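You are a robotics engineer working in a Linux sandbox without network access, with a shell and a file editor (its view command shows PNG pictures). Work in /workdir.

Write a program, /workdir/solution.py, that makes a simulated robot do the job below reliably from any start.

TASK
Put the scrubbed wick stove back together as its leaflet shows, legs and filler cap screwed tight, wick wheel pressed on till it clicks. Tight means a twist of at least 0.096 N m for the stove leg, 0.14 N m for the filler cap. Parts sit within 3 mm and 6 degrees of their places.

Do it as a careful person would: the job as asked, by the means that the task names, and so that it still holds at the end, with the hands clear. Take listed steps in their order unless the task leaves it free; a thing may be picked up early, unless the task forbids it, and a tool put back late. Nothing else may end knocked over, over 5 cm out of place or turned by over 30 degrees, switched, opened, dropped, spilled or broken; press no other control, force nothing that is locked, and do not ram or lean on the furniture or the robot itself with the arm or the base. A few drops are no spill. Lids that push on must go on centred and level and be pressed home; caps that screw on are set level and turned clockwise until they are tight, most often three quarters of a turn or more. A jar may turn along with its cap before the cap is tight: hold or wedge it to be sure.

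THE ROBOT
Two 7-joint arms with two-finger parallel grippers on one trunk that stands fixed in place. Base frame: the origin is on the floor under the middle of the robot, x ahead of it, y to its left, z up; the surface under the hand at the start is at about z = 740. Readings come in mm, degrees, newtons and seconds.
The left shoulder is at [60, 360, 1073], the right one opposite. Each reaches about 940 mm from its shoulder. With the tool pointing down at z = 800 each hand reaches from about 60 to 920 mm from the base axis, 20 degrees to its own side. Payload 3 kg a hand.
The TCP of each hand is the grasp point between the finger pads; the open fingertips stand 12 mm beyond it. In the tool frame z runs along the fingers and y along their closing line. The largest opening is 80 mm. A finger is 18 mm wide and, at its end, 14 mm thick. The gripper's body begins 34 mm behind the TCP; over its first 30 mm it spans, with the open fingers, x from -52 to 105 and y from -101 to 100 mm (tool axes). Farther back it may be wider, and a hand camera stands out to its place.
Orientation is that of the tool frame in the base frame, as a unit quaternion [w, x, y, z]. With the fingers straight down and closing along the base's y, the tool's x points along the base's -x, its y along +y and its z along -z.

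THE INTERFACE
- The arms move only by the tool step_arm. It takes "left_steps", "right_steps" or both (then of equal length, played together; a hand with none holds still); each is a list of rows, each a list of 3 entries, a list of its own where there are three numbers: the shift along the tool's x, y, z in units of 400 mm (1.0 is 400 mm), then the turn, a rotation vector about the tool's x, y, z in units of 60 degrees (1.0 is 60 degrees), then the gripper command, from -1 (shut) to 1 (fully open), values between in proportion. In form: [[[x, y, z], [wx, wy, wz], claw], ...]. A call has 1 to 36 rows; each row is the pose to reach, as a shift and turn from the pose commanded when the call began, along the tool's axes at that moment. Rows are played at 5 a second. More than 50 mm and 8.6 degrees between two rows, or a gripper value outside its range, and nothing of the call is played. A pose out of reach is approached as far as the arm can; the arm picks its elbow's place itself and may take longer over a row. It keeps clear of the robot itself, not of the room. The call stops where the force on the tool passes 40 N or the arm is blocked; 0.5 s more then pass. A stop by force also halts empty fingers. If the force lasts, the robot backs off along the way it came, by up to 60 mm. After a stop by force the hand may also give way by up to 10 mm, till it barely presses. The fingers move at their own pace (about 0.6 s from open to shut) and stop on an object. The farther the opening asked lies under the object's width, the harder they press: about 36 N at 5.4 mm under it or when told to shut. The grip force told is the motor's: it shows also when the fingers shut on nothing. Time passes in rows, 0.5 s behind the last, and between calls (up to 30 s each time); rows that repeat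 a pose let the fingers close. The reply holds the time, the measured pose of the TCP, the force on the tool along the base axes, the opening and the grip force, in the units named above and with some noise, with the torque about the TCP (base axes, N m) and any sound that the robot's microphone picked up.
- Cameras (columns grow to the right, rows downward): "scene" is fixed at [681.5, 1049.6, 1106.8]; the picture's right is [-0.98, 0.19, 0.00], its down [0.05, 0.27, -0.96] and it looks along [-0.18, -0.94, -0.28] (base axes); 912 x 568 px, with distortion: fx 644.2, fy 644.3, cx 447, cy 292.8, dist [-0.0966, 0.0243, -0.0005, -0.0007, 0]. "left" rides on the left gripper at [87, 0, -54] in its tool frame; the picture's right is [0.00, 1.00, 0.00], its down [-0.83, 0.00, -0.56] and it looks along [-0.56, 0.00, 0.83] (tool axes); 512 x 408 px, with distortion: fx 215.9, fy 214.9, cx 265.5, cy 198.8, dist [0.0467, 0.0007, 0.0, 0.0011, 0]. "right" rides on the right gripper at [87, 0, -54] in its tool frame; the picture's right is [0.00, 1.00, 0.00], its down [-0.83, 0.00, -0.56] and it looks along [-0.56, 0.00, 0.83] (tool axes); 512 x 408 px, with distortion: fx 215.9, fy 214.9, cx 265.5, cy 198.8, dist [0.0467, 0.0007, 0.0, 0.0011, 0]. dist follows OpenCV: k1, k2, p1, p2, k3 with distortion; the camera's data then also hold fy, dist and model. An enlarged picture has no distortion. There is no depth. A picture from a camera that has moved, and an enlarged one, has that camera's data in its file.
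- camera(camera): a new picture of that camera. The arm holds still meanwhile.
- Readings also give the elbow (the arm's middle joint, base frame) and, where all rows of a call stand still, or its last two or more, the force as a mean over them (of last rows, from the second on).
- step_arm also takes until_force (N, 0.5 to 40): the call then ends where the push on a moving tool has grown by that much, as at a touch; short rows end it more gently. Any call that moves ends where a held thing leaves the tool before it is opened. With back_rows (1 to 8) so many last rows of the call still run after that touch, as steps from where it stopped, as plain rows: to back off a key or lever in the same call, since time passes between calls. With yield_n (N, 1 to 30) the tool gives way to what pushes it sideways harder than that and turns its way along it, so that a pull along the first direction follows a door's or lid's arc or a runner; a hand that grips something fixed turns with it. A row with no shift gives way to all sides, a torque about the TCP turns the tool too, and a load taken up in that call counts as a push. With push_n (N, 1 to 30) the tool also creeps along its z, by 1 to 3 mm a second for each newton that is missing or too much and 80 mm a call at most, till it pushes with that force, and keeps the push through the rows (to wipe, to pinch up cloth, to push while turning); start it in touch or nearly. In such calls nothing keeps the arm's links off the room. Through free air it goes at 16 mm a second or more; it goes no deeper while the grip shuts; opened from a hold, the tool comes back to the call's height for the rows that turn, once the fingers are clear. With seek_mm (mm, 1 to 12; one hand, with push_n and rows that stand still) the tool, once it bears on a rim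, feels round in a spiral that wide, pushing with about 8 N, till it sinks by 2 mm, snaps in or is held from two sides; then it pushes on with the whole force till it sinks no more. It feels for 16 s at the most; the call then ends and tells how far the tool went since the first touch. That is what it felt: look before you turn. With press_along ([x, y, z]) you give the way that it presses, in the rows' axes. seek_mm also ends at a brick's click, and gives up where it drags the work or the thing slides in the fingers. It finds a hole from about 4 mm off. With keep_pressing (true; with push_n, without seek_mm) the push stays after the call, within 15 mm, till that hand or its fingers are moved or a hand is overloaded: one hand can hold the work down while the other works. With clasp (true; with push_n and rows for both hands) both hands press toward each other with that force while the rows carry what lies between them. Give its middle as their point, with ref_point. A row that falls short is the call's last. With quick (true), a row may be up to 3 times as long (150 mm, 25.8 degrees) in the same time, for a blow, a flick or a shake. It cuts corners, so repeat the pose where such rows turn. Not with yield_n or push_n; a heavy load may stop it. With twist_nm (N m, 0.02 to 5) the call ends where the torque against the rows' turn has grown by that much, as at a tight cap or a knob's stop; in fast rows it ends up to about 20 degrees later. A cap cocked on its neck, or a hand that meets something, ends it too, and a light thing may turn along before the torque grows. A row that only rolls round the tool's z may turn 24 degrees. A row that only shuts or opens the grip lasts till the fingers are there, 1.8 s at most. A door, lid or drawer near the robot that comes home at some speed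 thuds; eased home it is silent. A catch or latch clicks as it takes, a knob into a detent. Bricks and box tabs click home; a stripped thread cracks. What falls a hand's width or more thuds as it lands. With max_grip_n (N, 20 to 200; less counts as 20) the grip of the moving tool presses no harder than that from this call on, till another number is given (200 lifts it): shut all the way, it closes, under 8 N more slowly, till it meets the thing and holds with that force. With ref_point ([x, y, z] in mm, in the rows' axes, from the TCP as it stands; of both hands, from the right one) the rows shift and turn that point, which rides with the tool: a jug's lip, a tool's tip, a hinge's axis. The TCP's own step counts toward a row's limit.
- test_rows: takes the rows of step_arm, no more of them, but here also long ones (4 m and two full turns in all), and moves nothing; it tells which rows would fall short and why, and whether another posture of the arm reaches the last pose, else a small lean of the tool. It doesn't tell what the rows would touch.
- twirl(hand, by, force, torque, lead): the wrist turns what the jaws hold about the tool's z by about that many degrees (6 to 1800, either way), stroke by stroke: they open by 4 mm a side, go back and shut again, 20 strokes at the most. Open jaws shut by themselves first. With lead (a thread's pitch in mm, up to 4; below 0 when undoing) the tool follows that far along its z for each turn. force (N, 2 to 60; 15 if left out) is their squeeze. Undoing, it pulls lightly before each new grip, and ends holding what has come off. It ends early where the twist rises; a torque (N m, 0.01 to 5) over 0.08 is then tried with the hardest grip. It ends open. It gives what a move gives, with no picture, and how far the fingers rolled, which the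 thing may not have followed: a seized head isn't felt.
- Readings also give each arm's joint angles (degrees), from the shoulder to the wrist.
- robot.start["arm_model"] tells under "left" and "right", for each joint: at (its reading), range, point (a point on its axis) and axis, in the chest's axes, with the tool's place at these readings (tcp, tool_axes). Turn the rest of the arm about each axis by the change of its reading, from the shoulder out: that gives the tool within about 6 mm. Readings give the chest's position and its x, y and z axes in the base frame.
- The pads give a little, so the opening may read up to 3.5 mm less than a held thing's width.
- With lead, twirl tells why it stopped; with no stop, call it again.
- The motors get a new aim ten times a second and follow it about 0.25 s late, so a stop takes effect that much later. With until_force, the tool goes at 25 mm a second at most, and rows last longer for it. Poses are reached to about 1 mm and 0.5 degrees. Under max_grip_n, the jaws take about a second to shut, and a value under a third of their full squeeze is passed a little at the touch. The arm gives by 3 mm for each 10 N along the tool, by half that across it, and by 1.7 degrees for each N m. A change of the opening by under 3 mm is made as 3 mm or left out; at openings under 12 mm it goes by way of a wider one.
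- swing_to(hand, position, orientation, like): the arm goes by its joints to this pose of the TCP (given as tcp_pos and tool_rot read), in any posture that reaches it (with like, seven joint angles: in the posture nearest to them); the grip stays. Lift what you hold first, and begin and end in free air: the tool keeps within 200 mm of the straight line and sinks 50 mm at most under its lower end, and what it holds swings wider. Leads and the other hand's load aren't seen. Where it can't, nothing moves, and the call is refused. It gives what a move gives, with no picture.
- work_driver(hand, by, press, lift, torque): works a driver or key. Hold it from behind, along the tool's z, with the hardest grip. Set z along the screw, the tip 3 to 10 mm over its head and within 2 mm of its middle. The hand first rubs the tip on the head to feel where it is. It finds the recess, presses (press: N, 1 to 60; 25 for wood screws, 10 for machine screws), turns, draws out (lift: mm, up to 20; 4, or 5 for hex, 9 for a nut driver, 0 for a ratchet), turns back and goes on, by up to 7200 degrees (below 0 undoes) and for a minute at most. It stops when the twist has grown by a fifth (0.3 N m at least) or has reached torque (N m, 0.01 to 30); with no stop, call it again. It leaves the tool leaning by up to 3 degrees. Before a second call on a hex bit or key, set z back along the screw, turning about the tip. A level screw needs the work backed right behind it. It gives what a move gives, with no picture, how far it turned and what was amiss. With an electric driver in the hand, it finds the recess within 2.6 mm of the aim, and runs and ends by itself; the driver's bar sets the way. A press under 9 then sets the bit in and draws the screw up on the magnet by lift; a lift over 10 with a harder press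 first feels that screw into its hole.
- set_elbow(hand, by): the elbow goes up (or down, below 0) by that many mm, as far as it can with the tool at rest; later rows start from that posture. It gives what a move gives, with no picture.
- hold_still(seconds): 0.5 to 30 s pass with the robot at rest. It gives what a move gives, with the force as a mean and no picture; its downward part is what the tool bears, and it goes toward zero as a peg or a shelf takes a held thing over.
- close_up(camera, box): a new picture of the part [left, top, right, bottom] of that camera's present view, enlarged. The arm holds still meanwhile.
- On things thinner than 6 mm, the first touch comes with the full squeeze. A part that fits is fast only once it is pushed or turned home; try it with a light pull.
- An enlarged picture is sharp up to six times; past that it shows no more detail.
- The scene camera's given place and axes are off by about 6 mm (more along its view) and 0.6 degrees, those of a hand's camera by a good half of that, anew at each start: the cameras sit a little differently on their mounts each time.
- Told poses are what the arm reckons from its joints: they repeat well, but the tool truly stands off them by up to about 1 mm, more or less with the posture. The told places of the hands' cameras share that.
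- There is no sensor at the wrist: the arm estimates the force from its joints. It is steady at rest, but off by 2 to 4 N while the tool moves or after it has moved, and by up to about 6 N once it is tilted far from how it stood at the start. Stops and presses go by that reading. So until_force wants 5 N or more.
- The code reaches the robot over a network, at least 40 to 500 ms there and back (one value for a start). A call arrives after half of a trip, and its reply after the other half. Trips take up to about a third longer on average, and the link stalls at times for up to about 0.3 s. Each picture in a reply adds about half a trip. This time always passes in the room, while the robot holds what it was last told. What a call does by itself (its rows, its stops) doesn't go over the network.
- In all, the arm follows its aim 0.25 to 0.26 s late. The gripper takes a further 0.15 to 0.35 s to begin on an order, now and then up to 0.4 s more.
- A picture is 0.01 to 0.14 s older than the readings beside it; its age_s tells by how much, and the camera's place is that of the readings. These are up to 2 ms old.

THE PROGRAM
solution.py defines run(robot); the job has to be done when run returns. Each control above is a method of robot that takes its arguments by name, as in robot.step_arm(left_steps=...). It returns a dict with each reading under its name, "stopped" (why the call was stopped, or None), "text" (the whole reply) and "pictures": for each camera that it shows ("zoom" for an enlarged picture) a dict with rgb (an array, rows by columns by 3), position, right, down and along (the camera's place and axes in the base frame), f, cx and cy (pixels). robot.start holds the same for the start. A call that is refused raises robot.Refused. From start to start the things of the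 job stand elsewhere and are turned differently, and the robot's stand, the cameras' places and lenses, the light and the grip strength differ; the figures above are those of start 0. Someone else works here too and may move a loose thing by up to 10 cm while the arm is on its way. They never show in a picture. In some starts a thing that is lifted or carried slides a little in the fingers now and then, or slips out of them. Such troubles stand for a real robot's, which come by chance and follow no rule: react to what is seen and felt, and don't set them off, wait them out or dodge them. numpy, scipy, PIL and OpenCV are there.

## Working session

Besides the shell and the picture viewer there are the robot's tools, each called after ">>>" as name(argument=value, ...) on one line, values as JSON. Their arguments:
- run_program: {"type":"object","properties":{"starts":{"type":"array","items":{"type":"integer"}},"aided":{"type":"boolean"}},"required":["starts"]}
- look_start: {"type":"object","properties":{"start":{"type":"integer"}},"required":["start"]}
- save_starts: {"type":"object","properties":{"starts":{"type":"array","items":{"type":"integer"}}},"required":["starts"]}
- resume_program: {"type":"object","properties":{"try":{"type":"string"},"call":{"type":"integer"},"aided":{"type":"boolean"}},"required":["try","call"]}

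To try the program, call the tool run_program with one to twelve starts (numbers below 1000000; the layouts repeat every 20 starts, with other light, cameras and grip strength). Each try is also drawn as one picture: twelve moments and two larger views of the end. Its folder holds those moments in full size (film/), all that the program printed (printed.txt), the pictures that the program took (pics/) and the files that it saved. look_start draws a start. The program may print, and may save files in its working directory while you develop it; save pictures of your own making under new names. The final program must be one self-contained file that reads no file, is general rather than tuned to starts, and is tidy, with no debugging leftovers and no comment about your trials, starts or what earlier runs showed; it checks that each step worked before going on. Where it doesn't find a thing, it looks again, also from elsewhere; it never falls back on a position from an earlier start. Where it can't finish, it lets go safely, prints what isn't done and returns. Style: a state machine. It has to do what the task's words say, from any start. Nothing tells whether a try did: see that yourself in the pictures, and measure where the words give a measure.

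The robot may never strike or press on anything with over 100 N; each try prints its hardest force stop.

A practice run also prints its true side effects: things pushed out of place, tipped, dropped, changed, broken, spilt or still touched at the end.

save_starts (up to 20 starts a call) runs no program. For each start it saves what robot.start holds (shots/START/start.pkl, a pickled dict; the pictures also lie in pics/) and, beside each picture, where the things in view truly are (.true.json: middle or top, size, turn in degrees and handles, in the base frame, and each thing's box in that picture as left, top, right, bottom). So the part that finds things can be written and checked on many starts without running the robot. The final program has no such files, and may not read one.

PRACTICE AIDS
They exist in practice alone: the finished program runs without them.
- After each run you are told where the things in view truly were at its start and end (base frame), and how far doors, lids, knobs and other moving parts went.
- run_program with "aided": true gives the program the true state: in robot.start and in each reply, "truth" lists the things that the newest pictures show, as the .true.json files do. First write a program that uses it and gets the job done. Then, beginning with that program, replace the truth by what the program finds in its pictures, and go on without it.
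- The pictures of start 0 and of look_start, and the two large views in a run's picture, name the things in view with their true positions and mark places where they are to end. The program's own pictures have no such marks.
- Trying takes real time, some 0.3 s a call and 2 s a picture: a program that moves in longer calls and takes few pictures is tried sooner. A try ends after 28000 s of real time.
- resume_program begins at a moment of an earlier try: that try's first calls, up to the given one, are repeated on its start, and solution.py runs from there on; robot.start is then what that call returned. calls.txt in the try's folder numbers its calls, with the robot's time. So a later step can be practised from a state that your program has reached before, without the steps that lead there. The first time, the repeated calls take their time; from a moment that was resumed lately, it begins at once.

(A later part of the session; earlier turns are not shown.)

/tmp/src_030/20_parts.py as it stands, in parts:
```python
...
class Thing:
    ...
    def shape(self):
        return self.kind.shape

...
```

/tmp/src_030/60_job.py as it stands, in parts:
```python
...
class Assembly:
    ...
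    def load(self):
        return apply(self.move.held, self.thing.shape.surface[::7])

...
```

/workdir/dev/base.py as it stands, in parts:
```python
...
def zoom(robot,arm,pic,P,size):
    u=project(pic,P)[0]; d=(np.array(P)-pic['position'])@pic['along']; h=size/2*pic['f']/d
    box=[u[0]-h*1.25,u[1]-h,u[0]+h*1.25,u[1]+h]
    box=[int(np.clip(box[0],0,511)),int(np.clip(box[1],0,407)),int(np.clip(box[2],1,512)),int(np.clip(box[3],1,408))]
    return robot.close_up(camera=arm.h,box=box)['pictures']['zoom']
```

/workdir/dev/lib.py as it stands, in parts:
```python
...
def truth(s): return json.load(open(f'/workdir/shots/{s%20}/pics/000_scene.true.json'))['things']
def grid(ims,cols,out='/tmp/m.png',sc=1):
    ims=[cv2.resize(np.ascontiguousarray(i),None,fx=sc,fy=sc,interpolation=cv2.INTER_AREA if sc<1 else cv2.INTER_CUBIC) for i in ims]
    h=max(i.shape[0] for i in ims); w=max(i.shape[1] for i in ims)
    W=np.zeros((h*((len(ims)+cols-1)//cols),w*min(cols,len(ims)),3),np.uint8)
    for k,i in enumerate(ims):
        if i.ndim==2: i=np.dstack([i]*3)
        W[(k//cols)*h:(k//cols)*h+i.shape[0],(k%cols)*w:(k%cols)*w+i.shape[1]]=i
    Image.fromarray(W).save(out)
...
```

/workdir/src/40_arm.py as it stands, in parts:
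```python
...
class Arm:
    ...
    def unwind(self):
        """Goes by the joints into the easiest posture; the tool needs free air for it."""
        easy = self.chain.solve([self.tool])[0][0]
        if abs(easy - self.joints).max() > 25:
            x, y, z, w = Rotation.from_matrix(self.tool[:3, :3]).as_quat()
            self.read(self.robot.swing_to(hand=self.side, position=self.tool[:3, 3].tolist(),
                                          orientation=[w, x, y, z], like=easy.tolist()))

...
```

>>> run_program(starts=[609,603,601,605,608,612,613,614,615,616,617,618])

```text
start 609: the program ran to its end; ended at 1648 s after 643 calls; force stops 0; side effects: none; picture: runs/030_start609/film.png
truly, at the start (base frame, mm): brass wick holder middle [409.0, 206.0, 770.0], turned -119.0 degrees; brass wick holder middle [475.0, 416.0, 770.0], turned -103.0 degrees; brass wick holder middle [483.0, 162.0, 770.0], turned 154.0 degrees; brass wick holder middle [493.0, 318.0, 770.0], turned -14.0 degrees; brass wick holder middle [517.0, 155.0, 770.0], turned -134.0 degrees; brass wick holder middle [362.0, 118.0, 746.0], turned 91.0 degrees; wick trough middle [463.0, -216.0, 762.0], turned -2.0 degrees; narrow flame sleeve middle [687.0, -35.0, 785.0], turned 27.0 degrees; wide flame sleeve middle [708.0, 143.0, 786.0], turned -92.0 degrees; chimney jacket middle [703.0, -151.0, 798.0], turned -5.0 degrees; flame spreader middle [403.0, -335.0, 762.0], turned -12.0 degrees; stove top plate middle [692.0, 368.0, 757.0], turned -177.0 degrees; pot stand middle [695.0, -426.0, 765.0], turned -122.0 degrees; fuel strainer middle [473.0, -318.0, 761.0], turned -87.0 degrees; stove leg middle [445.0, 300.0, 823.0], turned -90.0 degrees; stove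 leg middle [445.0, 350.0, 823.0], turned -90.0 degrees
truly, at the end (base frame, mm): brass wick holder middle [472.0, -24.0, 822.0], turned -119.0 degrees; brass wick holder middle [472.0, 13.0, 822.0], turned -101.0 degrees; brass wick holder middle [504.0, -42.0, 822.0], turned 158.0 degrees; brass wick holder middle [504.0, 31.0, 822.0], turned -5.0 degrees; brass wick holder middle [536.0, -24.0, 822.0], turned -135.0 degrees; brass wick holder middle [536.0, 13.0, 822.0], turned 25.0 degrees; wick trough middle [503.0, -5.0, 834.0], turned -30.0 degrees; narrow flame sleeve middle [503.0, -4.0, 861.0], turned -27.0 degrees; wide flame sleeve middle [504.0, -5.0, 862.0], turned -86.0 degrees; chimney jacket middle [503.0, -5.0, 874.0], turned -8.0 degrees; flame spreader middle [503.0, -5.0, 901.0], turned -11.0 degrees; stove top plate middle [504.0, -6.0, 945.0], turned 149.0 degrees; pot stand middle [504.0, -5.0, 956.0], turned -90.0 degrees; stove leg middle [459.0, -84.0, 875.0], turned -87.0 degrees; stove leg middle [459.0, 72.0, 875.0], turned -84.0 degrees; stove leg middle [594.0, -5.0, 875.0], turned -88.0 degrees

start 603: the program ran to its end; ended at 3426 s after 1342 calls; force stops 0; side effects: none; picture: runs/030_start603/film.png
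truly, at the start (base frame, mm): brass wick holder middle [373.0, 123.0, 770.0], turned 14.0 degrees; brass wick holder middle [317.0, 217.0, 746.0], turned 94.0 degrees; brass wick holder middle [365.0, 223.0, 770.0], turned -147.0 degrees; brass wick holder middle [353.0, 166.0, 770.0], turned 52.0 degrees; brass wick holder middle [326.0, 120.0, 760.0], turned 171.0 degrees; brass wick holder middle [358.0, 397.0, 760.0], turned 98.0 degrees; wick trough middle [362.0, -291.0, 762.0], turned 165.0 degrees; narrow flame sleeve middle [623.0, -52.0, 785.0], turned -144.0 degrees; wide flame sleeve middle [642.0, 84.0, 786.0], turned 174.0 degrees; chimney jacket middle [648.0, -220.0, 798.0], turned 70.0 degrees; flame spreader middle [416.0, -503.0, 760.0], turned 21.0 degrees; stove top plate middle [599.0, 265.0, 757.0], turned -90.0 degrees; pot stand middle [648.0, -467.0, 765.0], turned 45.0 degrees; fuel strainer middle [488.0, -504.0, 751.0], turned -94.0 degrees; stove leg middle [395.0, 250.0, 823.0], turned -90.0 degrees; stove leg middle [395.0, 300.0, 823.0], turned -90.0 degrees
truly, at the end (base frame, mm): brass wick holder middle [454.0, -92.0, 822.0], turned 14.0 degrees; brass wick holder middle [422.0, -73.0, 822.0], turned -137.0 degrees; brass wick holder middle [486.0, -37.0, 822.0], turned 51.0 degrees; brass wick holder middle [486.0, -74.0, 822.0], turned 170.0 degrees; brass wick holder middle [454.0, -18.0, 822.0], turned 7.0 degrees; wick trough middle [453.0, -54.0, 834.0], turned 150.0 degrees; narrow flame sleeve middle [452.0, -55.0, 861.0], turned -120.0 degrees; wide flame sleeve middle [454.0, -54.0, 862.0], turned 35.0 degrees; chimney jacket middle [736.0, -180.0, 812.0], turned 85.0 degrees; flame spreader middle [416.0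, -505.0, 759.0], turned 22.0 degrees; stove top plate middle [599.0, 265.0, 757.0], turned -90.0 degrees; pot stand middle [649.0, -468.0, 765.0], turned 44.0 degrees; stove leg middle [544.0, -56.0, 875.0], turned -88.0 degrees; stove leg middle [409.0, 23.0, 875.0], turned -86.0 degrees; stove leg middle [408.0, -133.0, 875.0], turned -85.0 degrees; filler cap middle [371.0, -55.0, 820.0], turned -68.0 degrees
carry: stopped in row 10 (left hand): the held thing left the tool; the commanded pose is now the measured one
carry: stopped in row 6 (right hand): the held thing left the tool; the commanded pose is now the measured one
choose: no jacket is to be seen
choose: no jacket is to be seen
locate: the jacket is not where it was
choose: no jacket is to be seen
choose: no jacket is to be seen
choose: no jacket is to be seen
choose: no jacket is to be seen
choose: no jacket is to be seen
choose: no jacket is to be seen
choose: no jacket is to be seen
choose: no jacket is to be seen
not done: 1 x jacket
not done: 1 x flame spreader
not done: 1 x top plate
not done: 1 x pot stand

start 601: the program ran to its end; ended at 1714 s after 697 calls; force stops 0; side effects: none; picture: runs/030_start601/film.png
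truly, at the start (base frame, mm): brass wick holder middle [328.0, 168.0, 760.0], turned 158.0 degrees; brass wick holder middle [361.0, 161.0, 770.0], turned 97.0 degrees; brass wick holder middle [326.0, 273.0, 760.0], turned -153.0 degrees; brass wick holder middle [343.0, 219.0, 770.0], turned 47.0 degrees; brass wick holder middle [411.0, 93.0, 770.0], turned -176.0 degrees; brass wick holder middle [383.0, 344.0, 760.0], turned -60.0 degrees; wick trough middle [425.0, -305.0, 762.0], turned -90.0 degrees; narrow flame sleeve middle [656.0, -137.0, 785.0], turned 8.0 degrees; wide flame sleeve middle [675.0, 34.0, 786.0], turned -164.0 degrees; chimney jacket middle [625.0, -250.0, 798.0], turned -90.0 degrees; flame spreader middle [378.0, -415.0, 762.0], turned -178.0 degrees; stove top plate middle [595.0, 259.0, 757.0], turned -90.0 degrees; pot stand middle [685.0, -470.0, 766.0], turned -13.0 degrees; fuel strainer middle [350.0, -540.0, 761.0], turned 38.0 degrees; stove leg middle [395.0, 200.0, 823.0], turned -90.0 degrees; stove leg middle [395.0, 250.0, 823.0], turned -90.0 degrees
truly, at the end (base frame, mm): brass wick holder middle [486.0, -87.0, 822.0], turned 153.0 degrees; brass wick holder middle [454.0, -143.0, 822.0], turned 92.0 degrees; brass wick holder middle [486.0, -124.0, 822.0], turned -175.0 degrees; brass wick holder middle [422.0, -124.0, 822.0], turned -111.0 degrees; wick trough middle [454.0, -106.0, 834.0], turned -90.0 degrees; narrow flame sleeve middle [454.0, -107.0, 861.0], turned -21.0 degrees; wide flame sleeve middle [454.0, -106.0, 862.0], turned -165.0 degrees; chimney jacket middle [454.0, -106.0, 874.0], turned -93.0 degrees; flame spreader middle [454.0, -106.0, 901.0], turned -160.0 degrees; stove top plate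 middle [455.0, -105.0, 945.0], turned -89.0 degrees; pot stand middle [454.0, -106.0, 956.0], turned -30.0 degrees; stove leg middle [409.0, -183.0, 875.0], turned -88.0 degrees; stove leg middle [544.0, -105.0, 875.0], turned -93.0 degrees; stove leg middle [409.0, -27.0, 875.0], turned -81.0 degrees; filler cap middle [371.0, -106.0, 820.0], turned 131.0 degrees; wick wheel middle [496.0, -178.0, 816.0], turned 107.0 degrees
pick: the filler cap has moved

start 605: the program ran to its end; ended at 1831 s after 726 calls; force stops 0; side effects: none; picture: runs/030_start605/film.png
truly, at the start (base frame, mm): brass wick holder middle [679.0, 271.0, 770.0], turned -165.0 degrees; brass wick holder middle [651.0, 242.0, 770.0], turned -90.0 degrees; brass wick holder middle [603.0, 476.0, 770.0], turned -5.0 degrees; brass wick holder middle [630.0, 191.0, 770.0], turned 127.0 degrees; brass wick holder middle [507.0, 403.0, 770.0], turned -84.0 degrees; brass wick holder middle [688.0, 212.0, 770.0], turned -97.0 degrees; wick trough middle [575.0, -155.0, 762.0], turned -90.0 degrees; narrow flame sleeve middle [868.0, 19.0, 781.0], turned -87.0 degrees; wide flame sleeve middle [777.0, 244.0, 786.0], turned -172.0 degrees; chimney jacket middle [795.0, -100.0, 798.0], turned -94.0 degrees; flame spreader middle [589.0, -286.0, 762.0], turned 120.0 degrees; stove top plate middle [790.0, 435.0, 757.0], turned -89.0 degrees; pot stand middle [761.0, -288.0, 766.0], turned -176.0 degrees; fuel strainer middle [633.0, -408.0, 751.0], turned 106.0 degrees; stove leg middle [545.0, 350.0, 823.0], turned -90.0 degrees; stove leg middle [545.0, 400.0, 823.0], turned -90.0 degrees
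truly, at the end (base frame, mm): brass wick holder middle [571.0, 28.0, 822.0], turned -164.0 degrees; brass wick holder middle [603.0, 84.0, 822.0], turned -72.0 degrees; brass wick holder middle [635.0, 65.0, 822.0], turned 127.0 degrees; brass wick holder middle [635.0, 28.0, 822.0], turned -78.0 degrees; brass wick holder middle [604.0, 9.0, 822.0], turned -98.0 degrees; wick trough middle [603.0, 48.0, 834.0], turned -90.0 degrees; narrow flame sleeve middle [603.0, 48.0, 861.0], turned -40.0 degrees; wide flame sleeve middle [602.0, 48.0, 862.0], turned -159.0 degrees; chimney jacket middle [603.0, 49.0, 874.0], turned -89.0 degrees; flame spreader middle [604.0, 48.0, 901.0], turned 118.0 degrees; stove top plate middle [603.0, 47.0, 945.0], turned -90.0 degrees; pot stand middle [603.0, 47.0, 956.0], turned -150.0 degrees; stove leg middle [558.0, -32.0, 875.0], turned -73.0 degrees; stove leg middle [558.0, 124.0, 875.0], turned -81.0 degrees; stove leg middle [693.0, 46.0, 875.0], turned -89.0 degrees; filler cap middle [520.0, 46.0, 820.0], turned 132.0 degrees
pick: the filler cap has moved

start 608: the program ran to its end; ended at 1665 s after 672 calls; force stops 0; side effects: none; picture: runs/030_start608/film.png
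truly, at the start (base frame, mm): brass wick holder middle [478.0, 210.0, 770.0], turned 72.0 degrees; brass wick holder middle [379.0, 319.0, 760.0], turned -173.0 degrees; brass wick holder middle [554.0, 133.0, 770.0], turned 49.0 degrees; brass wick holder middle [406.0, 144.0, 770.0], turned -42.0 degrees; brass wick holder middle [405.0, 261.0, 770.0], turned -145.0 degrees; brass wick holder middle [440.0, 409.0, 746.0], turned 180.0 degrees; wick trough middle [475.0, -255.0, 762.0], turned -90.0 degrees; narrow flame sleeve middle [762.0, -65.0, 783.0], turned 117.0 degrees; wide flame sleeve middle [678.0, 73.0, 786.0], turned -90.0 degrees; chimney jacket middle [675.0, -200.0, 798.0], turned -90.0 degrees; flame spreader middle [377.0, -493.0, 759.0], turned -6.0 degrees; stove top plate middle [632.0, 267.0, 757.0], turned -90.0 degrees; pot stand middle [701.0, -436.0, 766.0], turned -58.0 degrees; fuel strainer middle [513.0, -508.0, 751.0], turned 172.0 degrees; stove leg middle [445.0, 250.0, 823.0], turned -90.0 degrees; stove leg middle [445.0, 300.0, 823.0], turned -90.0 degrees
truly, at the end (base frame, mm): brass wick holder middle [503.0, -18.0, 822.0], turned 69.0 degrees; brass wick holder middle [535.0, -74.0, 822.0], turned 51.0 degrees; brass wick holder middle [503.0, -92.0, 822.0], turned -40.0 degrees; brass wick holder middle [471.0, -74.0, 822.0], turned -70.0 degrees; brass wick holder middle [535.0, -37.0, 822.0], turned -65.0 degrees; wick trough middle [503.0, -55.0, 834.0], turned -150.0 degrees; narrow flame sleeve middle [503.0, -55.0, 861.0], turned -40.0 degrees; wide flame sleeve middle [503.0, -55.0, 862.0], turned -88.0 degrees; chimney jacket middle [503.0, -55.0, 874.0], turned -89.0 degrees; flame spreader middle [503.0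, -55.0, 901.0], turned 0.0 degrees; stove top plate middle [504.0, -55.0, 945.0], turned -89.0 degrees; pot stand middle [504.0, -55.0, 956.0], turned -90.0 degrees; stove leg middle [459.0, -133.0, 875.0], turned -78.0 degrees; stove leg middle [593.0, -54.0, 875.0], turned -89.0 degrees; stove leg middle [458.0, 22.0, 875.0], turned -81.0 degrees; filler cap middle [420.0, -56.0, 820.0], turned -156.0 degrees
carry: stopped in row 5 (right hand): the held thing left the tool; the commanded pose is now the measured one

start 612: the program ran to its end; ended at 1872 s after 663 calls; force stops 0; side effects: none; picture: runs/030_start612/film.png
truly, at the start (base frame, mm): brass wick holder middle [395.0, 263.0, 770.0], turned 60.0 degrees; brass wick holder middle [405.0, 331.0, 770.0], turned 39.0 degrees; brass wick holder middle [498.0, 245.0, 770.0], turned -26.0 degrees; brass wick holder middle [405.0, 158.0, 770.0], turned 117.0 degrees; brass wick holder middle [507.0, 170.0, 770.0], turned -128.0 degrees; brass wick holder middle [463.0, 238.0, 770.0], turned -168.0 degrees; wick trough middle [475.0, -205.0, 762.0], turned -90.0 degrees; narrow flame sleeve middle [727.0, -34.0, 785.0], turned 116.0 degrees; wide flame sleeve middle [729.0, 125.0, 786.0], turned 67.0 degrees; chimney jacket middle [675.0, -150.0, 798.0], turned -90.0 degrees; flame spreader middle [383.0, -330.0, 760.0], turned 36.0 degrees; stove top plate middle [632.0, 317.0, 757.0], turned -90.0 degrees; pot stand middle [686.0, -406.0, 766.0], turned 27.0 degrees; fuel strainer middle [385.0, -464.0, 750.0], turned 0.0 degrees; stove leg middle [445.0, 300.0, 823.0], turned -90.0 degrees; stove leg middle [445.0, 350.0, 823.0], turned -90.0 degrees
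truly, at the end (base frame, mm): brass wick holder middle [533.0, 15.0, 822.0], turned 94.0 degrees; brass wick holder middle [470.0, 13.0, 822.0], turned -54.0 degrees; brass wick holder middle [471.0, -25.0, 822.0], turned -25.0 degrees; brass wick holder middle [535.0, -22.0, 822.0], turned 121.0 degrees; brass wick holder middle [503.0, -42.0, 822.0], turned -124.0 degrees; brass wick holder middle [501.0, 32.0, 822.0], turned -173.0 degrees; wick trough middle [503.0, -4.0, 834.0], turned -148.0 degrees; narrow flame sleeve middle [503.0, -5.0, 861.0], turned 116.0 degrees; wide flame sleeve middle [502.0, -4.0, 862.0], turned 62.0 degrees; chimney jacket middle [503.0, -5.0, 874.0], turned -93.0 degrees; flame spreader middle [502.0, -5.0, 901.0], turned 36.0 degrees; stove top plate middle [503.0, -5.0, 945.0], turned -88.0 degrees; pot stand middle [503.0, -5.0, 956.0], turned 32.0 degrees; stove leg middle [592.0, -2.0, 875.0], turned -86.0 degrees; stove leg middle [460.0, -84.0, 875.0], turned -84.0 degrees; stove leg middle [454.0, 72.0, 875.0], turned -85.0 degrees
locate: the jacket is not where it was

start 613: the program ran to its end; ended at 1662 s after 679 calls; force stops 0; side effects: none; picture: runs/030_start613/film.png
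truly, at the start (base frame, mm): brass wick holder middle [491.0, 156.0, 770.0], turned -34.0 degrees; brass wick holder middle [479.0, 314.0, 770.0], turned 43.0 degrees; brass wick holder middle [425.0, 335.0, 770.0], turned 83.0 degrees; brass wick holder middle [363.0, 331.0, 770.0], turned -108.0 degrees; brass wick holder middle [447.0, 130.0, 770.0], turned 19.0 degrees; brass wick holder middle [461.0, 214.0, 770.0], turned 104.0 degrees; wick trough middle [425.0, -205.0, 762.0], turned -90.0 degrees; narrow flame sleeve middle [651.0, 17.0, 785.0], turned 160.0 degrees; wide flame sleeve middle [628.0, 123.0, 786.0], turned -90.0 degrees; chimney jacket middle [625.0, -150.0, 798.0], turned -90.0 degrees; stove top plate middle [617.0, 329.0, 757.0], turned -94.0 degrees; pot stand middle [660.0, -380.0, 766.0], turned -177.0 degrees; stove leg middle [395.0, 300.0, 823.0], turned -90.0 degrees; stove leg middle [395.0, 350.0, 823.0], turned -90.0 degrees; stove leg middle [395.0, 400.0, 823.0], turned -90.0 degrees; filler cap middle [447.0, -363.0, 761.0], turned 124.0 degrees
truly, at the end (base frame, mm): brass wick holder middle [476.0, 15.0, 822.0], turned -33.0 degrees; brass wick holder middle [415.0, -27.0, 822.0], turned 49.0 degrees; brass wick holder middle [413.0, 10.0, 822.0], turned 37.0 degrees; brass wick holder middle [443.0, 31.0, 822.0], turned -95.0 degrees; brass wick holder middle [479.0, -22.0, 822.0], turned 24.0 degrees; brass wick holder middle [449.0, -43.0, 822.0], turned 107.0 degrees; wick trough middle [446.0, -6.0, 834.0], turned -86.0 degrees; narrow flame sleeve middle [446.0, -6.0, 861.0], turned 163.0 degrees; wide flame sleeve middle [445.0, -6.0, 862.0], turned -93.0 degrees; chimney jacket middle [446.0, -6.0, 874.0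], turned -93.0 degrees; flame spreader middle [446.0, -6.0, 901.0], turned 109.0 degrees; stove top plate middle [446.0, -6.0, 945.0], turned -85.0 degrees; pot stand middle [446.0, -5.0, 956.0], turned -146.0 degrees; stove leg middle [536.0, 1.0, 875.0], turned -93.0 degrees; stove leg middle [407.0, -87.0, 875.0], turned -84.0 degrees; stove leg middle [395.0, 68.0, 875.0], turned -92.0 degrees

start 614: the program ran to its end; ended at 2192 s after 948 calls; force stops 0; side effects: none; picture: runs/030_start614/film.png
truly, at the start (base frame, mm): brass wick holder middle [430.0, 164.0, 760.0], turned 21.0 degrees; brass wick holder middle [484.0, 317.0, 770.0], turned 7.0 degrees; brass wick holder middle [578.0, 240.0, 770.0], turned -119.0 degrees; brass wick holder middle [569.0, 210.0, 770.0], turned -32.0 degrees; brass wick holder middle [526.0, 491.0, 760.0], turned -25.0 degrees; brass wick holder middle [533.0, 393.0, 770.0], turned -76.0 degrees; wick trough middle [525.0, -155.0, 762.0], turned -90.0 degrees; narrow flame sleeve middle [796.0, 72.0, 785.0], turned -132.0 degrees; wide flame sleeve middle [728.0, 173.0, 786.0], turned -90.0 degrees; chimney jacket middle [725.0, -100.0, 798.0], turned -90.0 degrees; flame spreader middle [447.0, -284.0, 762.0], turned 119.0 degrees; stove top plate middle [720.0, 436.0, 757.0], turned 129.0 degrees; pot stand middle [693.0, -329.0, 766.0], turned 94.0 degrees; fuel strainer middle [447.0, -384.0, 761.0], turned 58.0 degrees; stove leg middle [495.0, 350.0, 823.0], turned -90.0 degrees; stove leg middle [495.0, 400.0, 823.0], turned -90.0 degrees
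truly, at the end (base frame, mm): brass wick holder middle [592.0, 28.0, 822.0], turned 21.0 degrees; brass wick holder middle [529.0, 65.0, 822.0], turned 5.0 degrees; brass wick holder middle [592.0, 64.0, 822.0], turned -118.0 degrees; brass wick holder middle [560.0, 9.0, 822.0], turned -35.0 degrees; brass wick holder middle [528.0, 28.0, 822.0], turned -33.0 degrees; brass wick holder middle [561.0, 83.0, 822.0], turned -50.0 degrees; wick trough middle [560.0, 47.0, 834.0], turned -91.0 degrees; narrow flame sleeve middle [560.0, 47.0, 861.0], turned -123.0 degrees; wide flame sleeve middle [560.0, 46.0, 862.0], turned -94.0 degrees; chimney jacket middle [561.0, 46.0, 874.0], turned -92.0 degrees; flame spreader middle [560.0, 46.0, 901.0], turned 121.0 degrees; stove top plate middle [554.0, 38.0, 956.0], turned 146.0 degrees; pot stand middle [693.0, -329.0, 766.0], turned 94.0 degrees; stove leg middle [650.0, 46.0, 875.0], turned -79.0 degrees; stove leg middle [515.0, -32.0, 875.0], turned -84.0 degrees; stove leg middle [515.0, 124.0, 875.0], turned -89.0 degrees
carry: stopped in row 5 (left hand): the held thing left the tool; the commanded pose is now the measured one
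the top plate is 3.3 mm and 0 degrees off
seat: the top plate does not go into its place
seat: the top plate does not go into its place
seat: the top plate does not go into its place
seat: the top plate does not go into its place
seat: the top plate does not go into its place
not done: 1 x top plate
not done: 1 x pot stand

start 615: the program ran to its end; ended at 3020 s after 1212 calls; force stops 0; side effects: stove tank tipped; stove wick1 on the floor; stove leg0 is still touched; stove leg1 is still touched; picture: runs/030_start615/film.png
truly, at the start (base frame, mm): brass wick holder middle [497.0, 180.0, 770.0], turned 166.0 degrees; brass wick holder middle [458.0, 71.0, 770.0], turned 139.0 degrees; brass wick holder middle [352.0, 216.0, 770.0], turned -56.0 degrees; brass wick holder middle [539.0, 125.0, 770.0], turned 74.0 degrees; brass wick holder middle [365.0, 358.0, 770.0], turned -11.0 degrees; brass wick holder middle [425.0, 344.0, 770.0], turned 164.0 degrees; wick trough middle [478.0, -301.0, 762.0], turned 10.0 degrees; narrow flame sleeve middle [617.0, -75.0, 785.0], turned -40.0 degrees; wide flame sleeve middle [637.0, 92.0, 786.0], turned 93.0 degrees; chimney jacket middle [625.0, -200.0, 798.0], turned -90.0 degrees; flame spreader middle [324.0, -382.0, 758.0], turned 89.0 degrees; stove top plate middle [665.0, 319.0, 757.0], turned -155.0 degrees; pot stand middle [667.0, -441.0, 766.0], turned 175.0 degrees; fuel strainer middle [489.0, -406.0, 761.0], turned -98.0 degrees; stove leg middle [395.0, 250.0, 823.0], turned -90.0 degrees; stove leg middle [395.0, 300.0, 823.0], turned -90.0 degrees
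truly, at the end (base frame, mm): brass wick holder middle [235.0, -33.0, 774.0], turned 125.0 degrees; brass wick holder middle [-121.0, -511.0, 6.0], turned -176.0 degrees; brass wick holder middle [222.0, -8.0, 751.0], turned 41.0 degrees; brass wick holder middle [213.0, -79.0, 736.0], turned 62.0 degrees; brass wick holder middle [205.0, -18.0, 720.0], turned -92.0 degrees; brass wick holder middle [200.0, -54.0, 712.0], turned 96.0 degrees; wick trough middle [207.0, -43.0, 748.0], turned 31.0 degrees; narrow flame sleeve middle [617.0, -75.0, 785.0], turned -40.0 degrees; wide flame sleeve middle [637.0, 92.0, 786.0], turned 93.0 degrees; chimney jacket middle [625.0, -200.0, 798.0], turned -90.0 degrees; flame spreader middle [323.0, -382.0, 758.0], turned 89.0 degrees; stove top plate middle [665.0, 319.0, 757.0], turned -155.0 degrees; pot stand middle [667.0, -442.0, 765.0], turned 176.0 degrees; stove leg middle [160.0, 43.0, 748.0], turned -96.0 degrees; stove leg middle [74.0, 114.0, 148.0], turned 33.0 degrees; stove leg middle [214.0, -65.0, 846.0], turned -95.0 degrees
carry: stopped in row 24 (left hand): the held thing left the tool; the commanded pose is now the measured one
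carry: the left arm fell short
carry: stopped in row 5 (left hand): the held thing left the tool; the commanded pose is now the measured one
locate: the leg is not where it was
locate: the leg is not where it was
locate: the leg is not where it was
pick: the leg has moved
locate: the leg is not where it was
locate: the leg is not where it was
locate: the leg is not where it was
pick: the leg has moved
pick: the right hand met something
not done: 1 x leg
not done: 1 x narrow sleeve
not done: 1 x wide sleeve
not done: 1 x jacket
not done: 1 x flame spreader
not done: 1 x top plate
not done: 1 x pot stand

start 616: the program ran to its end; ended at 1675 s after 668 calls; force stops 0; side effects: none; picture: runs/030_start616/film.png
truly, at the start (base frame, mm): brass wick holder middle [462.0, 324.0, 770.0], turned 93.0 degrees; brass wick holder middle [446.0, 119.0, 770.0], turned 52.0 degrees; brass wick holder middle [443.0, 351.0, 770.0], turned 168.0 degrees; brass wick holder middle [538.0, 242.0, 770.0], turned -93.0 degrees; brass wick holder middle [419.0, 259.0, 746.0], turned -79.0 degrees; brass wick holder middle [506.0, 83.0, 770.0], turned 15.0 degrees; wick trough middle [525.0, -255.0, 762.0], turned -90.0 degrees; narrow flame sleeve middle [756.0, -87.0, 785.0], turned -80.0 degrees; wide flame sleeve middle [783.0, 63.0, 786.0], turned -111.0 degrees; chimney jacket middle [725.0, -200.0, 798.0], turned -90.0 degrees; flame spreader middle [560.0, -406.0, 762.0], turned -89.0 degrees; stove top plate middle [685.0, 309.0, 757.0], turned -83.0 degrees; pot stand middle [776.0, -408.0, 766.0], turned -89.0 degrees; fuel strainer middle [600.0, -505.0, 751.0], turned 68.0 degrees; stove leg middle [495.0, 250.0, 823.0], turned -90.0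 degrees; stove leg middle [495.0, 300.0, 823.0], turned -90.0 degrees
truly, at the end (base frame, mm): brass wick holder middle [555.0, -92.0, 822.0], turned 93.0 degrees; brass wick holder middle [587.0, -37.0, 822.0], turned 56.0 degrees; brass wick holder middle [523.0, -37.0, 822.0], turned 158.0 degrees; brass wick holder middle [587.0, -74.0, 822.0], turned -55.0 degrees; brass wick holder middle [555.0, -18.0, 822.0], turned -1.0 degrees; brass wick holder middle [523.0, -74.0, 822.0], turned 15.0 degrees; wick trough middle [556.0, -56.0, 834.0], turned -30.0 degrees; narrow flame sleeve middle [556.0, -56.0, 861.0], turned -74.0 degrees; wide flame sleeve middle [555.0, -55.0, 862.0], turned -108.0 degrees; chimney jacket middle [556.0, -56.0, 874.0], turned -91.0 degrees; flame spreader middle [556.0, -55.0, 901.0], turned -88.0 degrees; stove top plate middle [555.0, -55.0, 945.0], turned -90.0 degrees; pot stand middle [556.0, -56.0, 956.0], turned -90.0 degrees; stove leg middle [510.0, -133.0, 875.0], turned -78.0 degrees; stove leg middle [510.0, 23.0, 875.0], turned -81.0 degrees; stove leg middle [645.0, -55.0, 875.0], turned -90.0 degrees
locate: the jacket is not where it was

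start 617: the program ran to its end; ended at 1730 s after 689 calls; force stops 0; side effects: none; picture: runs/030_start617/film.png
truly, at the start (base frame, mm): brass wick holder middle [513.0, 372.0, 770.0], turned -3.0 degrees; brass wick holder middle [604.0, 275.0, 770.0], turned -16.0 degrees; brass wick holder middle [586.0, 414.0, 770.0], turned -122.0 degrees; brass wick holder middle [513.0, 187.0, 770.0], turned 121.0 degrees; brass wick holder middle [546.0, 133.0, 770.0], turned 178.0 degrees; brass wick holder middle [588.0, 382.0, 770.0], turned -16.0 degrees; wick trough middle [524.0, -190.0, 762.0], turned 1.0 degrees; narrow flame sleeve middle [772.0, -21.0, 785.0], turned 20.0 degrees; wide flame sleeve middle [778.0, 123.0, 786.0], turned -90.0 degrees; chimney jacket middle [775.0, -150.0, 798.0], turned -90.0 degrees; flame spreader middle [545.0, -330.0, 762.0], turned -90.0 degrees; stove top plate middle [763.0, 401.0, 757.0], turned -19.0 degrees; pot stand middle [759.0, -368.0, 766.0], turned 119.0 degrees; fuel strainer middle [596.0, -439.0, 761.0], turned -172.0 degrees; stove leg middle [545.0, 300.0, 823.0], turned -90.0 degrees; stove leg middle [545.0, 350.0, 823.0], turned -90.0 degrees
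truly, at the end (base frame, mm): brass wick holder middle [636.0, -24.0, 822.0], turned -4.0 degrees; brass wick holder middle [572.0, 13.0, 822.0], turned -20.0 degrees; brass wick holder middle [636.0, 13.0, 822.0], turned -89.0 degrees; brass wick holder middle [572.0, -23.0, 822.0], turned 120.0 degrees; brass wick holder middle [604.0, 32.0, 822.0], turned 179.0 degrees; brass wick holder middle [603.0, -42.0, 822.0], turned -4.0 degrees; wick trough middle [605.0, -5.0, 834.0], turned 89.0 degrees; narrow flame sleeve middle [605.0, -6.0, 861.0], turned -121.0 degrees; wide flame sleeve middle [604.0, -5.0, 862.0], turned -91.0 degrees; chimney jacket middle [605.0, -6.0, 874.0], turned -92.0 degrees; flame spreader middle [604.0, -6.0, 901.0], turned -95.0 degrees; stove top plate middle [604.0, -6.0, 945.0], turned 29.0 degrees; pot stand middle [604.0, -5.0, 956.0], turned 90.0 degrees; stove leg middle [558.0, -83.0, 875.0], turned -89.0 degrees; stove leg middle [559.0, 73.0, 875.0], turned -89.0 degrees; stove leg middle [693.0, -6.0, 875.0], turned -88.0 degrees
carry: stopped in row 8 (right hand): the held thing left the tool; the commanded pose is now the measured one

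start 618: the program ran to its end; ended at 1711 s after 628 calls; force stops 0; side effects: none; picture: runs/030_start618/film.png
truly, at the start (base frame, mm): brass wick holder middle [401.0, 317.0, 770.0], turned 86.0 degrees; brass wick holder middle [507.0, 188.0, 770.0], turned -65.0 degrees; brass wick holder middle [397.0, 153.0, 770.0], turned 111.0 degrees; brass wick holder middle [369.0, 269.0, 746.0], turned -87.0 degrees; brass wick holder middle [587.0, 164.0, 770.0], turned -21.0 degrees; brass wick holder middle [462.0, 214.0, 770.0], turned 1.0 degrees; wick trough middle [448.0, -214.0, 762.0], turned -7.0 degrees; narrow flame sleeve middle [730.0, 9.0, 785.0], turned 56.0 degrees; wide flame sleeve middle [678.0, 123.0, 786.0], turned -90.0 degrees; chimney jacket middle [675.0, -150.0, 798.0], turned -90.0 degrees; flame spreader middle [445.0, -330.0, 762.0], turned -90.0 degrees; stove top plate middle [632.0, 317.0, 757.0], turned -90.0 degrees; pot stand middle [670.0, -427.0, 766.0], turned 38.0 degrees; fuel strainer middle [493.0, -391.0, 761.0], turned -97.0 degrees; stove leg middle [445.0, 300.0, 823.0], turned -90.0 degrees; stove leg middle [445.0, 350.0, 823.0], turned -90.0 degrees
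truly, at the end (base frame, mm): brass wick holder middle [535.0, 13.0, 822.0], turned -69.0 degrees; brass wick holder middle [534.0, -24.0, 822.0], turned 111.0 degrees; brass wick holder middle [501.0, -42.0, 822.0], turned -21.0 degrees; brass wick holder middle [470.0, -22.0, 822.0], turned -2.0 degrees; wick trough middle [503.0, -4.0, 834.0], turned 29.0 degrees; narrow flame sleeve middle [503.0, -4.0, 861.0], turned 56.0 degrees; wide flame sleeve middle [503.0, -5.0, 862.0], turned -93.0 degrees; chimney jacket middle [503.0, -4.0, 874.0], turned -92.0 degrees; flame spreader middle [503.0, -4.0, 901.0], turned -92.0 degrees; stove top plate middle [503.0, -6.0, 945.0], turned -91.0 degrees; pot stand middle [504.0, -5.0, 956.0], turned 29.0 degrees; stove leg middle [593.0, -7.0, 875.0], turned -83.0 degrees; stove leg middle [456.0, -82.0, 875.0], turned -86.0 degrees; stove leg middle [460.0, 74.0, 875.0], turned -81.0 degrees; filler cap middle [420.0, -3.0, 820.0], turned 171.0 degrees; wick wheel middle [543.0, -79.0, 816.0], turned 133.0 degrees
```

```bash
cd /workdir; ls -l --time-style=full-iso runs/030_start*/calls.txt | awk '{print $7,$9}' | cut -c1-8,19- | tr '\n' ' '; echo; ls runs/030_start615 runs/030_start615/film; head -5 runs/030_start615/calls.txt | cut -c1-300; grep -n "left the tool\|twirl\|stopped\|swing" runs/030_start615/calls.txt | cut -c1-200 | head -60; ls runs/030_start615/pics | tail -3
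```

```text
00:00:00 runs/030_start601/calls.txt 00:00:00 runs/030_start603/calls.txt 00:00:00 runs/030_start605/calls.txt 00:00:00 runs/030_start608/calls.txt 00:00:00 runs/030_start609/calls.txt 00:00:00 runs/030_start612/calls.txt 00:00:00 runs/030_start613/calls.txt 00:00:00 runs/030_start614/calls.txt 00:00:00 runs/030_start615/calls.txt 00:00:00 runs/030_start616/calls.txt 00:00:00 runs/030_start617/calls.txt 00:00:00 runs/030_start618/calls.txt 
runs/030_start615:
calls.txt
film
film.png
pics
printed.txt
solution.py

runs/030_start615/film:
00_0s.png
01_54s.png
02_130s.png
03_215s.png
04_383s.png
05_595s.png
06_1001s.png
07_1281s.png
08_1606s.png
09_2015s.png
10_2521s.png
11_3020s.png
1 3.0 s step_arm
2 5.9 s step_arm
3 6.0 s close_up
4 6.3 s test_rows
5 8.4 s step_arm
153:153 362.9 s twirl
451:451 1001.2 s twirl
452:452 1035.5 s twirl
482:482 1153.8 s twirl
483:483 1198.3 s twirl
997_zoom.png
999_zoom.json
999_zoom.png
```

View /workdir/runs/030_start615/film.png

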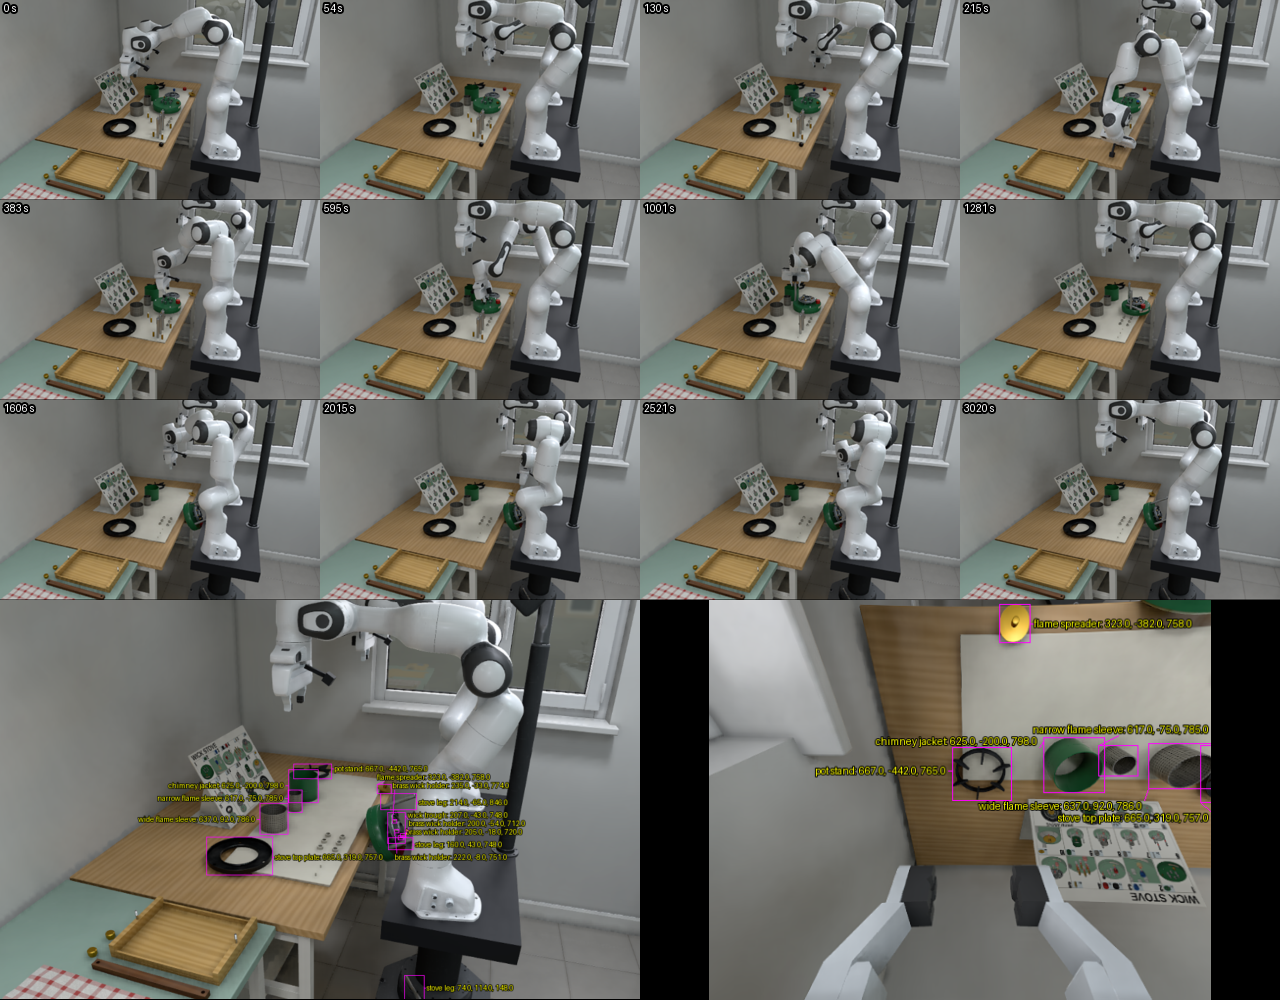

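```bash
cd /workdir && sed -n 453,560p runs/030_start615/calls.txt | tr '\n' ';' | sed 's/ s / /g'; echo; python - <<'EOF'
import glob,os,json
import numpy as np
from PIL import Image
import cv2
def sheet(run,a,b,cols=5,sc=0.55):
    calls=[l.split() for l in open(f'runs/{run}/calls.txt')]
    fs=sorted(glob.glob(f'runs/{run}/pics/*zoom.png'),key=lambda f:int(os.path.basename(f).split('_')[0]))
    cu=[c for c in calls if c[3]=='close_up']; print(len(cu),len(fs), fs[0],fs[1])
    ims=[]
    for c,f in zip(cu,fs):
        if a<=int(c[0])<=b:
            j=json.load(open(f[:-4]+'.json')); im=cv2.resize(np.array(Image.open(f).convert('RGB')),None,fx=sc,fy=sc,interpolation=cv2.INTER_AREA)
            cv2.putText(im,f'#{c[0]} {c[1]}s',(4,16),0,0.55,(255,255,0),2); ims.append(im); print(c[0],c[1],np.round(j['position']),np.round(j['along'],2))
    h=max(i.shape[0] for i in ims); w=max(i.shape[1] for i in ims)
    W=np.zeros((h*((len(ims)+cols-1)//cols),w*cols,3),np.uint8)
    for k,i in enumerate(ims): W[(k//cols)*h:(k//cols)*h+i.shape[0],(k%cols)*w:(k%cols)*w+i.shape[1]]=i
    Image.fromarray(W).save('/tmp/m.png')
sheet('030_start615',470,540)
EOF
```

```text
453 1037.8 step_arm;454 1039.5 step_arm;455 1040.5 set_elbow;456 1040.6 close_up;457 1046.0 step_arm;458 1046.2 close_up;459 1050.4 step_arm;460 1050.6 close_up;461 1056.0 step_arm;462 1056.2 close_up;463 1062.0 step_arm;464 1062.3 test_rows;465 1068.4 step_arm;466 1070.0 set_elbow;467 1071.2 step_arm;468 1071.4 close_up;469 1072.8 step_arm;470 1075.3 step_arm;471 1076.4 step_arm;472 1078.3 step_arm;473 1080.3 step_arm;474 1083.4 step_arm;475 1084.7 step_arm;476 1084.9 close_up;477 1086.2 step_arm;478 1088.1 step_arm;479 1088.4 close_up;480 1089.6 step_arm;481 1091.5 step_arm;482 1153.8 twirl;483 1198.3 twirl;484 1200.6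 step_arm;485 1202.2 step_arm;486 1202.4 close_up;487 1206.0 step_arm;488 1206.2 close_up;489 1213.0 step_arm;490 1216.1 step_arm;491 1216.3 close_up;492 1220.5 step_arm;493 1220.7 close_up;494 1224.8 test_rows;495 1226.7 step_arm;496 1228.0 step_arm;497 1228.1 close_up;498 1229.5 step_arm;499 1232.0 step_arm;500 1233.1 step_arm;501 1234.9 step_arm;502 1237.0 step_arm;503 1242.3 step_arm;504 1244.1 step_arm;505 1247.8 step_arm;506 1252.3 step_arm;507 1252.5 close_up;508 1254.6 step_arm;509 1254.8 close_up;510 1257.0 step_arm;511 1257.2 close_up;512 1259.2 step_arm;513 1260.5 set_elbow;514 1260.7 close_up;515 1263.0 step_arm;516 1263.2 close_up;517 1265.5 step_arm;518 1265.7 close_up;519 1268.1 step_arm;520 1268.3 close_up;521 1272.5 step_arm;522 1276.8 step_arm;523 1278.6 set_elbow;524 1278.8 close_up;525 1281.1 step_arm;526 1281.3 close_up;527 1283.5 step_arm;528 1283.7 close_up;529 1285.7 step_arm;530 1287.1 set_elbow;531 1287.2 close_up;532 1289.6 step_arm;533 1289.8 close_up;534 1292.1 step_arm;535 1292.3 close_up;536 1294.7 step_arm;537 1294.8 close_up;538 1328.8 step_arm;539 1332.5 step_arm;540 1332.7 close_up;541 1338.1 step_arm;542 1338.3 close_up;543 1339.0 test_rows;544 1343.5 step_arm;545 1343.6 close_up;546 1345.1 step_arm;547 1347.8 step_arm;548 1348.9 step_arm;549 1350.6 step_arm;550 1352.7 step_arm;551 1355.4 step_arm;552 1356.9 step_arm;553 1358.9 step_arm;554 1362.4 step_arm;555 1365.7 step_arm;556 1365.9 close_up;557 1368.1 step_arm;558 1368.2 close_up;559 1370.5 step_arm;560 1370.7 close_up;
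415 415 runs/030_start615/pics/004_zoom.png runs/030_start615/pics/007_zoom.png
476 1084.9 [ 343.  -31. 1022.] [ 0.43  0.36 -0.83]
479 1088.4 [343. -34. 999.] [ 0.43  0.37 -0.83]
486 1202.4 [ 423.  -66. 1100.] [-0.07  0.37 -0.92]
488 1206.2 [ 561.   21. 1064.] [-0.63 -0.   -0.77]
491 1216.3 [ 303.  302. 1041.] [ 0.38 -0.   -0.93]
493 1220.7 [ 418.  448. 1006.] [-0.11 -0.62 -0.77]
497 1228.1 [398. 387. 978.] [-0.03 -0.56 -0.83]
507 1252.5 [ 338.  -55. 1152.] [ 0.44  0.   -0.9 ]
509 1254.8 [ 358.  116. 1152.] [ 0.45  0.   -0.9 ]
511 1257.2 [ 338.  287. 1151.] [ 0.44 -0.   -0.9 ]
514 1260.7 [ 367.  405. 1152.] [ 0.44  0.01 -0.9 ]
516 1263.2 [ 477.  256. 1152.] [ 0.44 -0.   -0.9 ]
518 1265.7 [ 477.   67. 1151.] [ 0.44 -0.   -0.9 ]
520 1268.3 [ 478. -114. 1152.] [ 0.43  0.01 -0.9 ]
524 1278.8 [ 335.  -54. 1157.] [ 0.44  0.   -0.9 ]
526 1281.3 [ 356. -222. 1158.] [ 0.44  0.   -0.9 ]
528 1283.7 [ 336. -393. 1157.] [ 0.44  0.   -0.9 ]
531 1287.2 [ 367. -513. 1157.] [ 0.44  0.   -0.9 ]
533 1289.8 [ 476. -363. 1157.] [ 0.44 -0.   -0.9 ]
535 1292.3 [ 476. -174. 1158.] [ 0.45  0.   -0.9 ]
537 1294.8 [ 478.    7. 1158.] [ 0.44 -0.   -0.9 ]
540 1332.7 [ 308.   42. 1090.] [ 0.38  0.01 -0.92]
```

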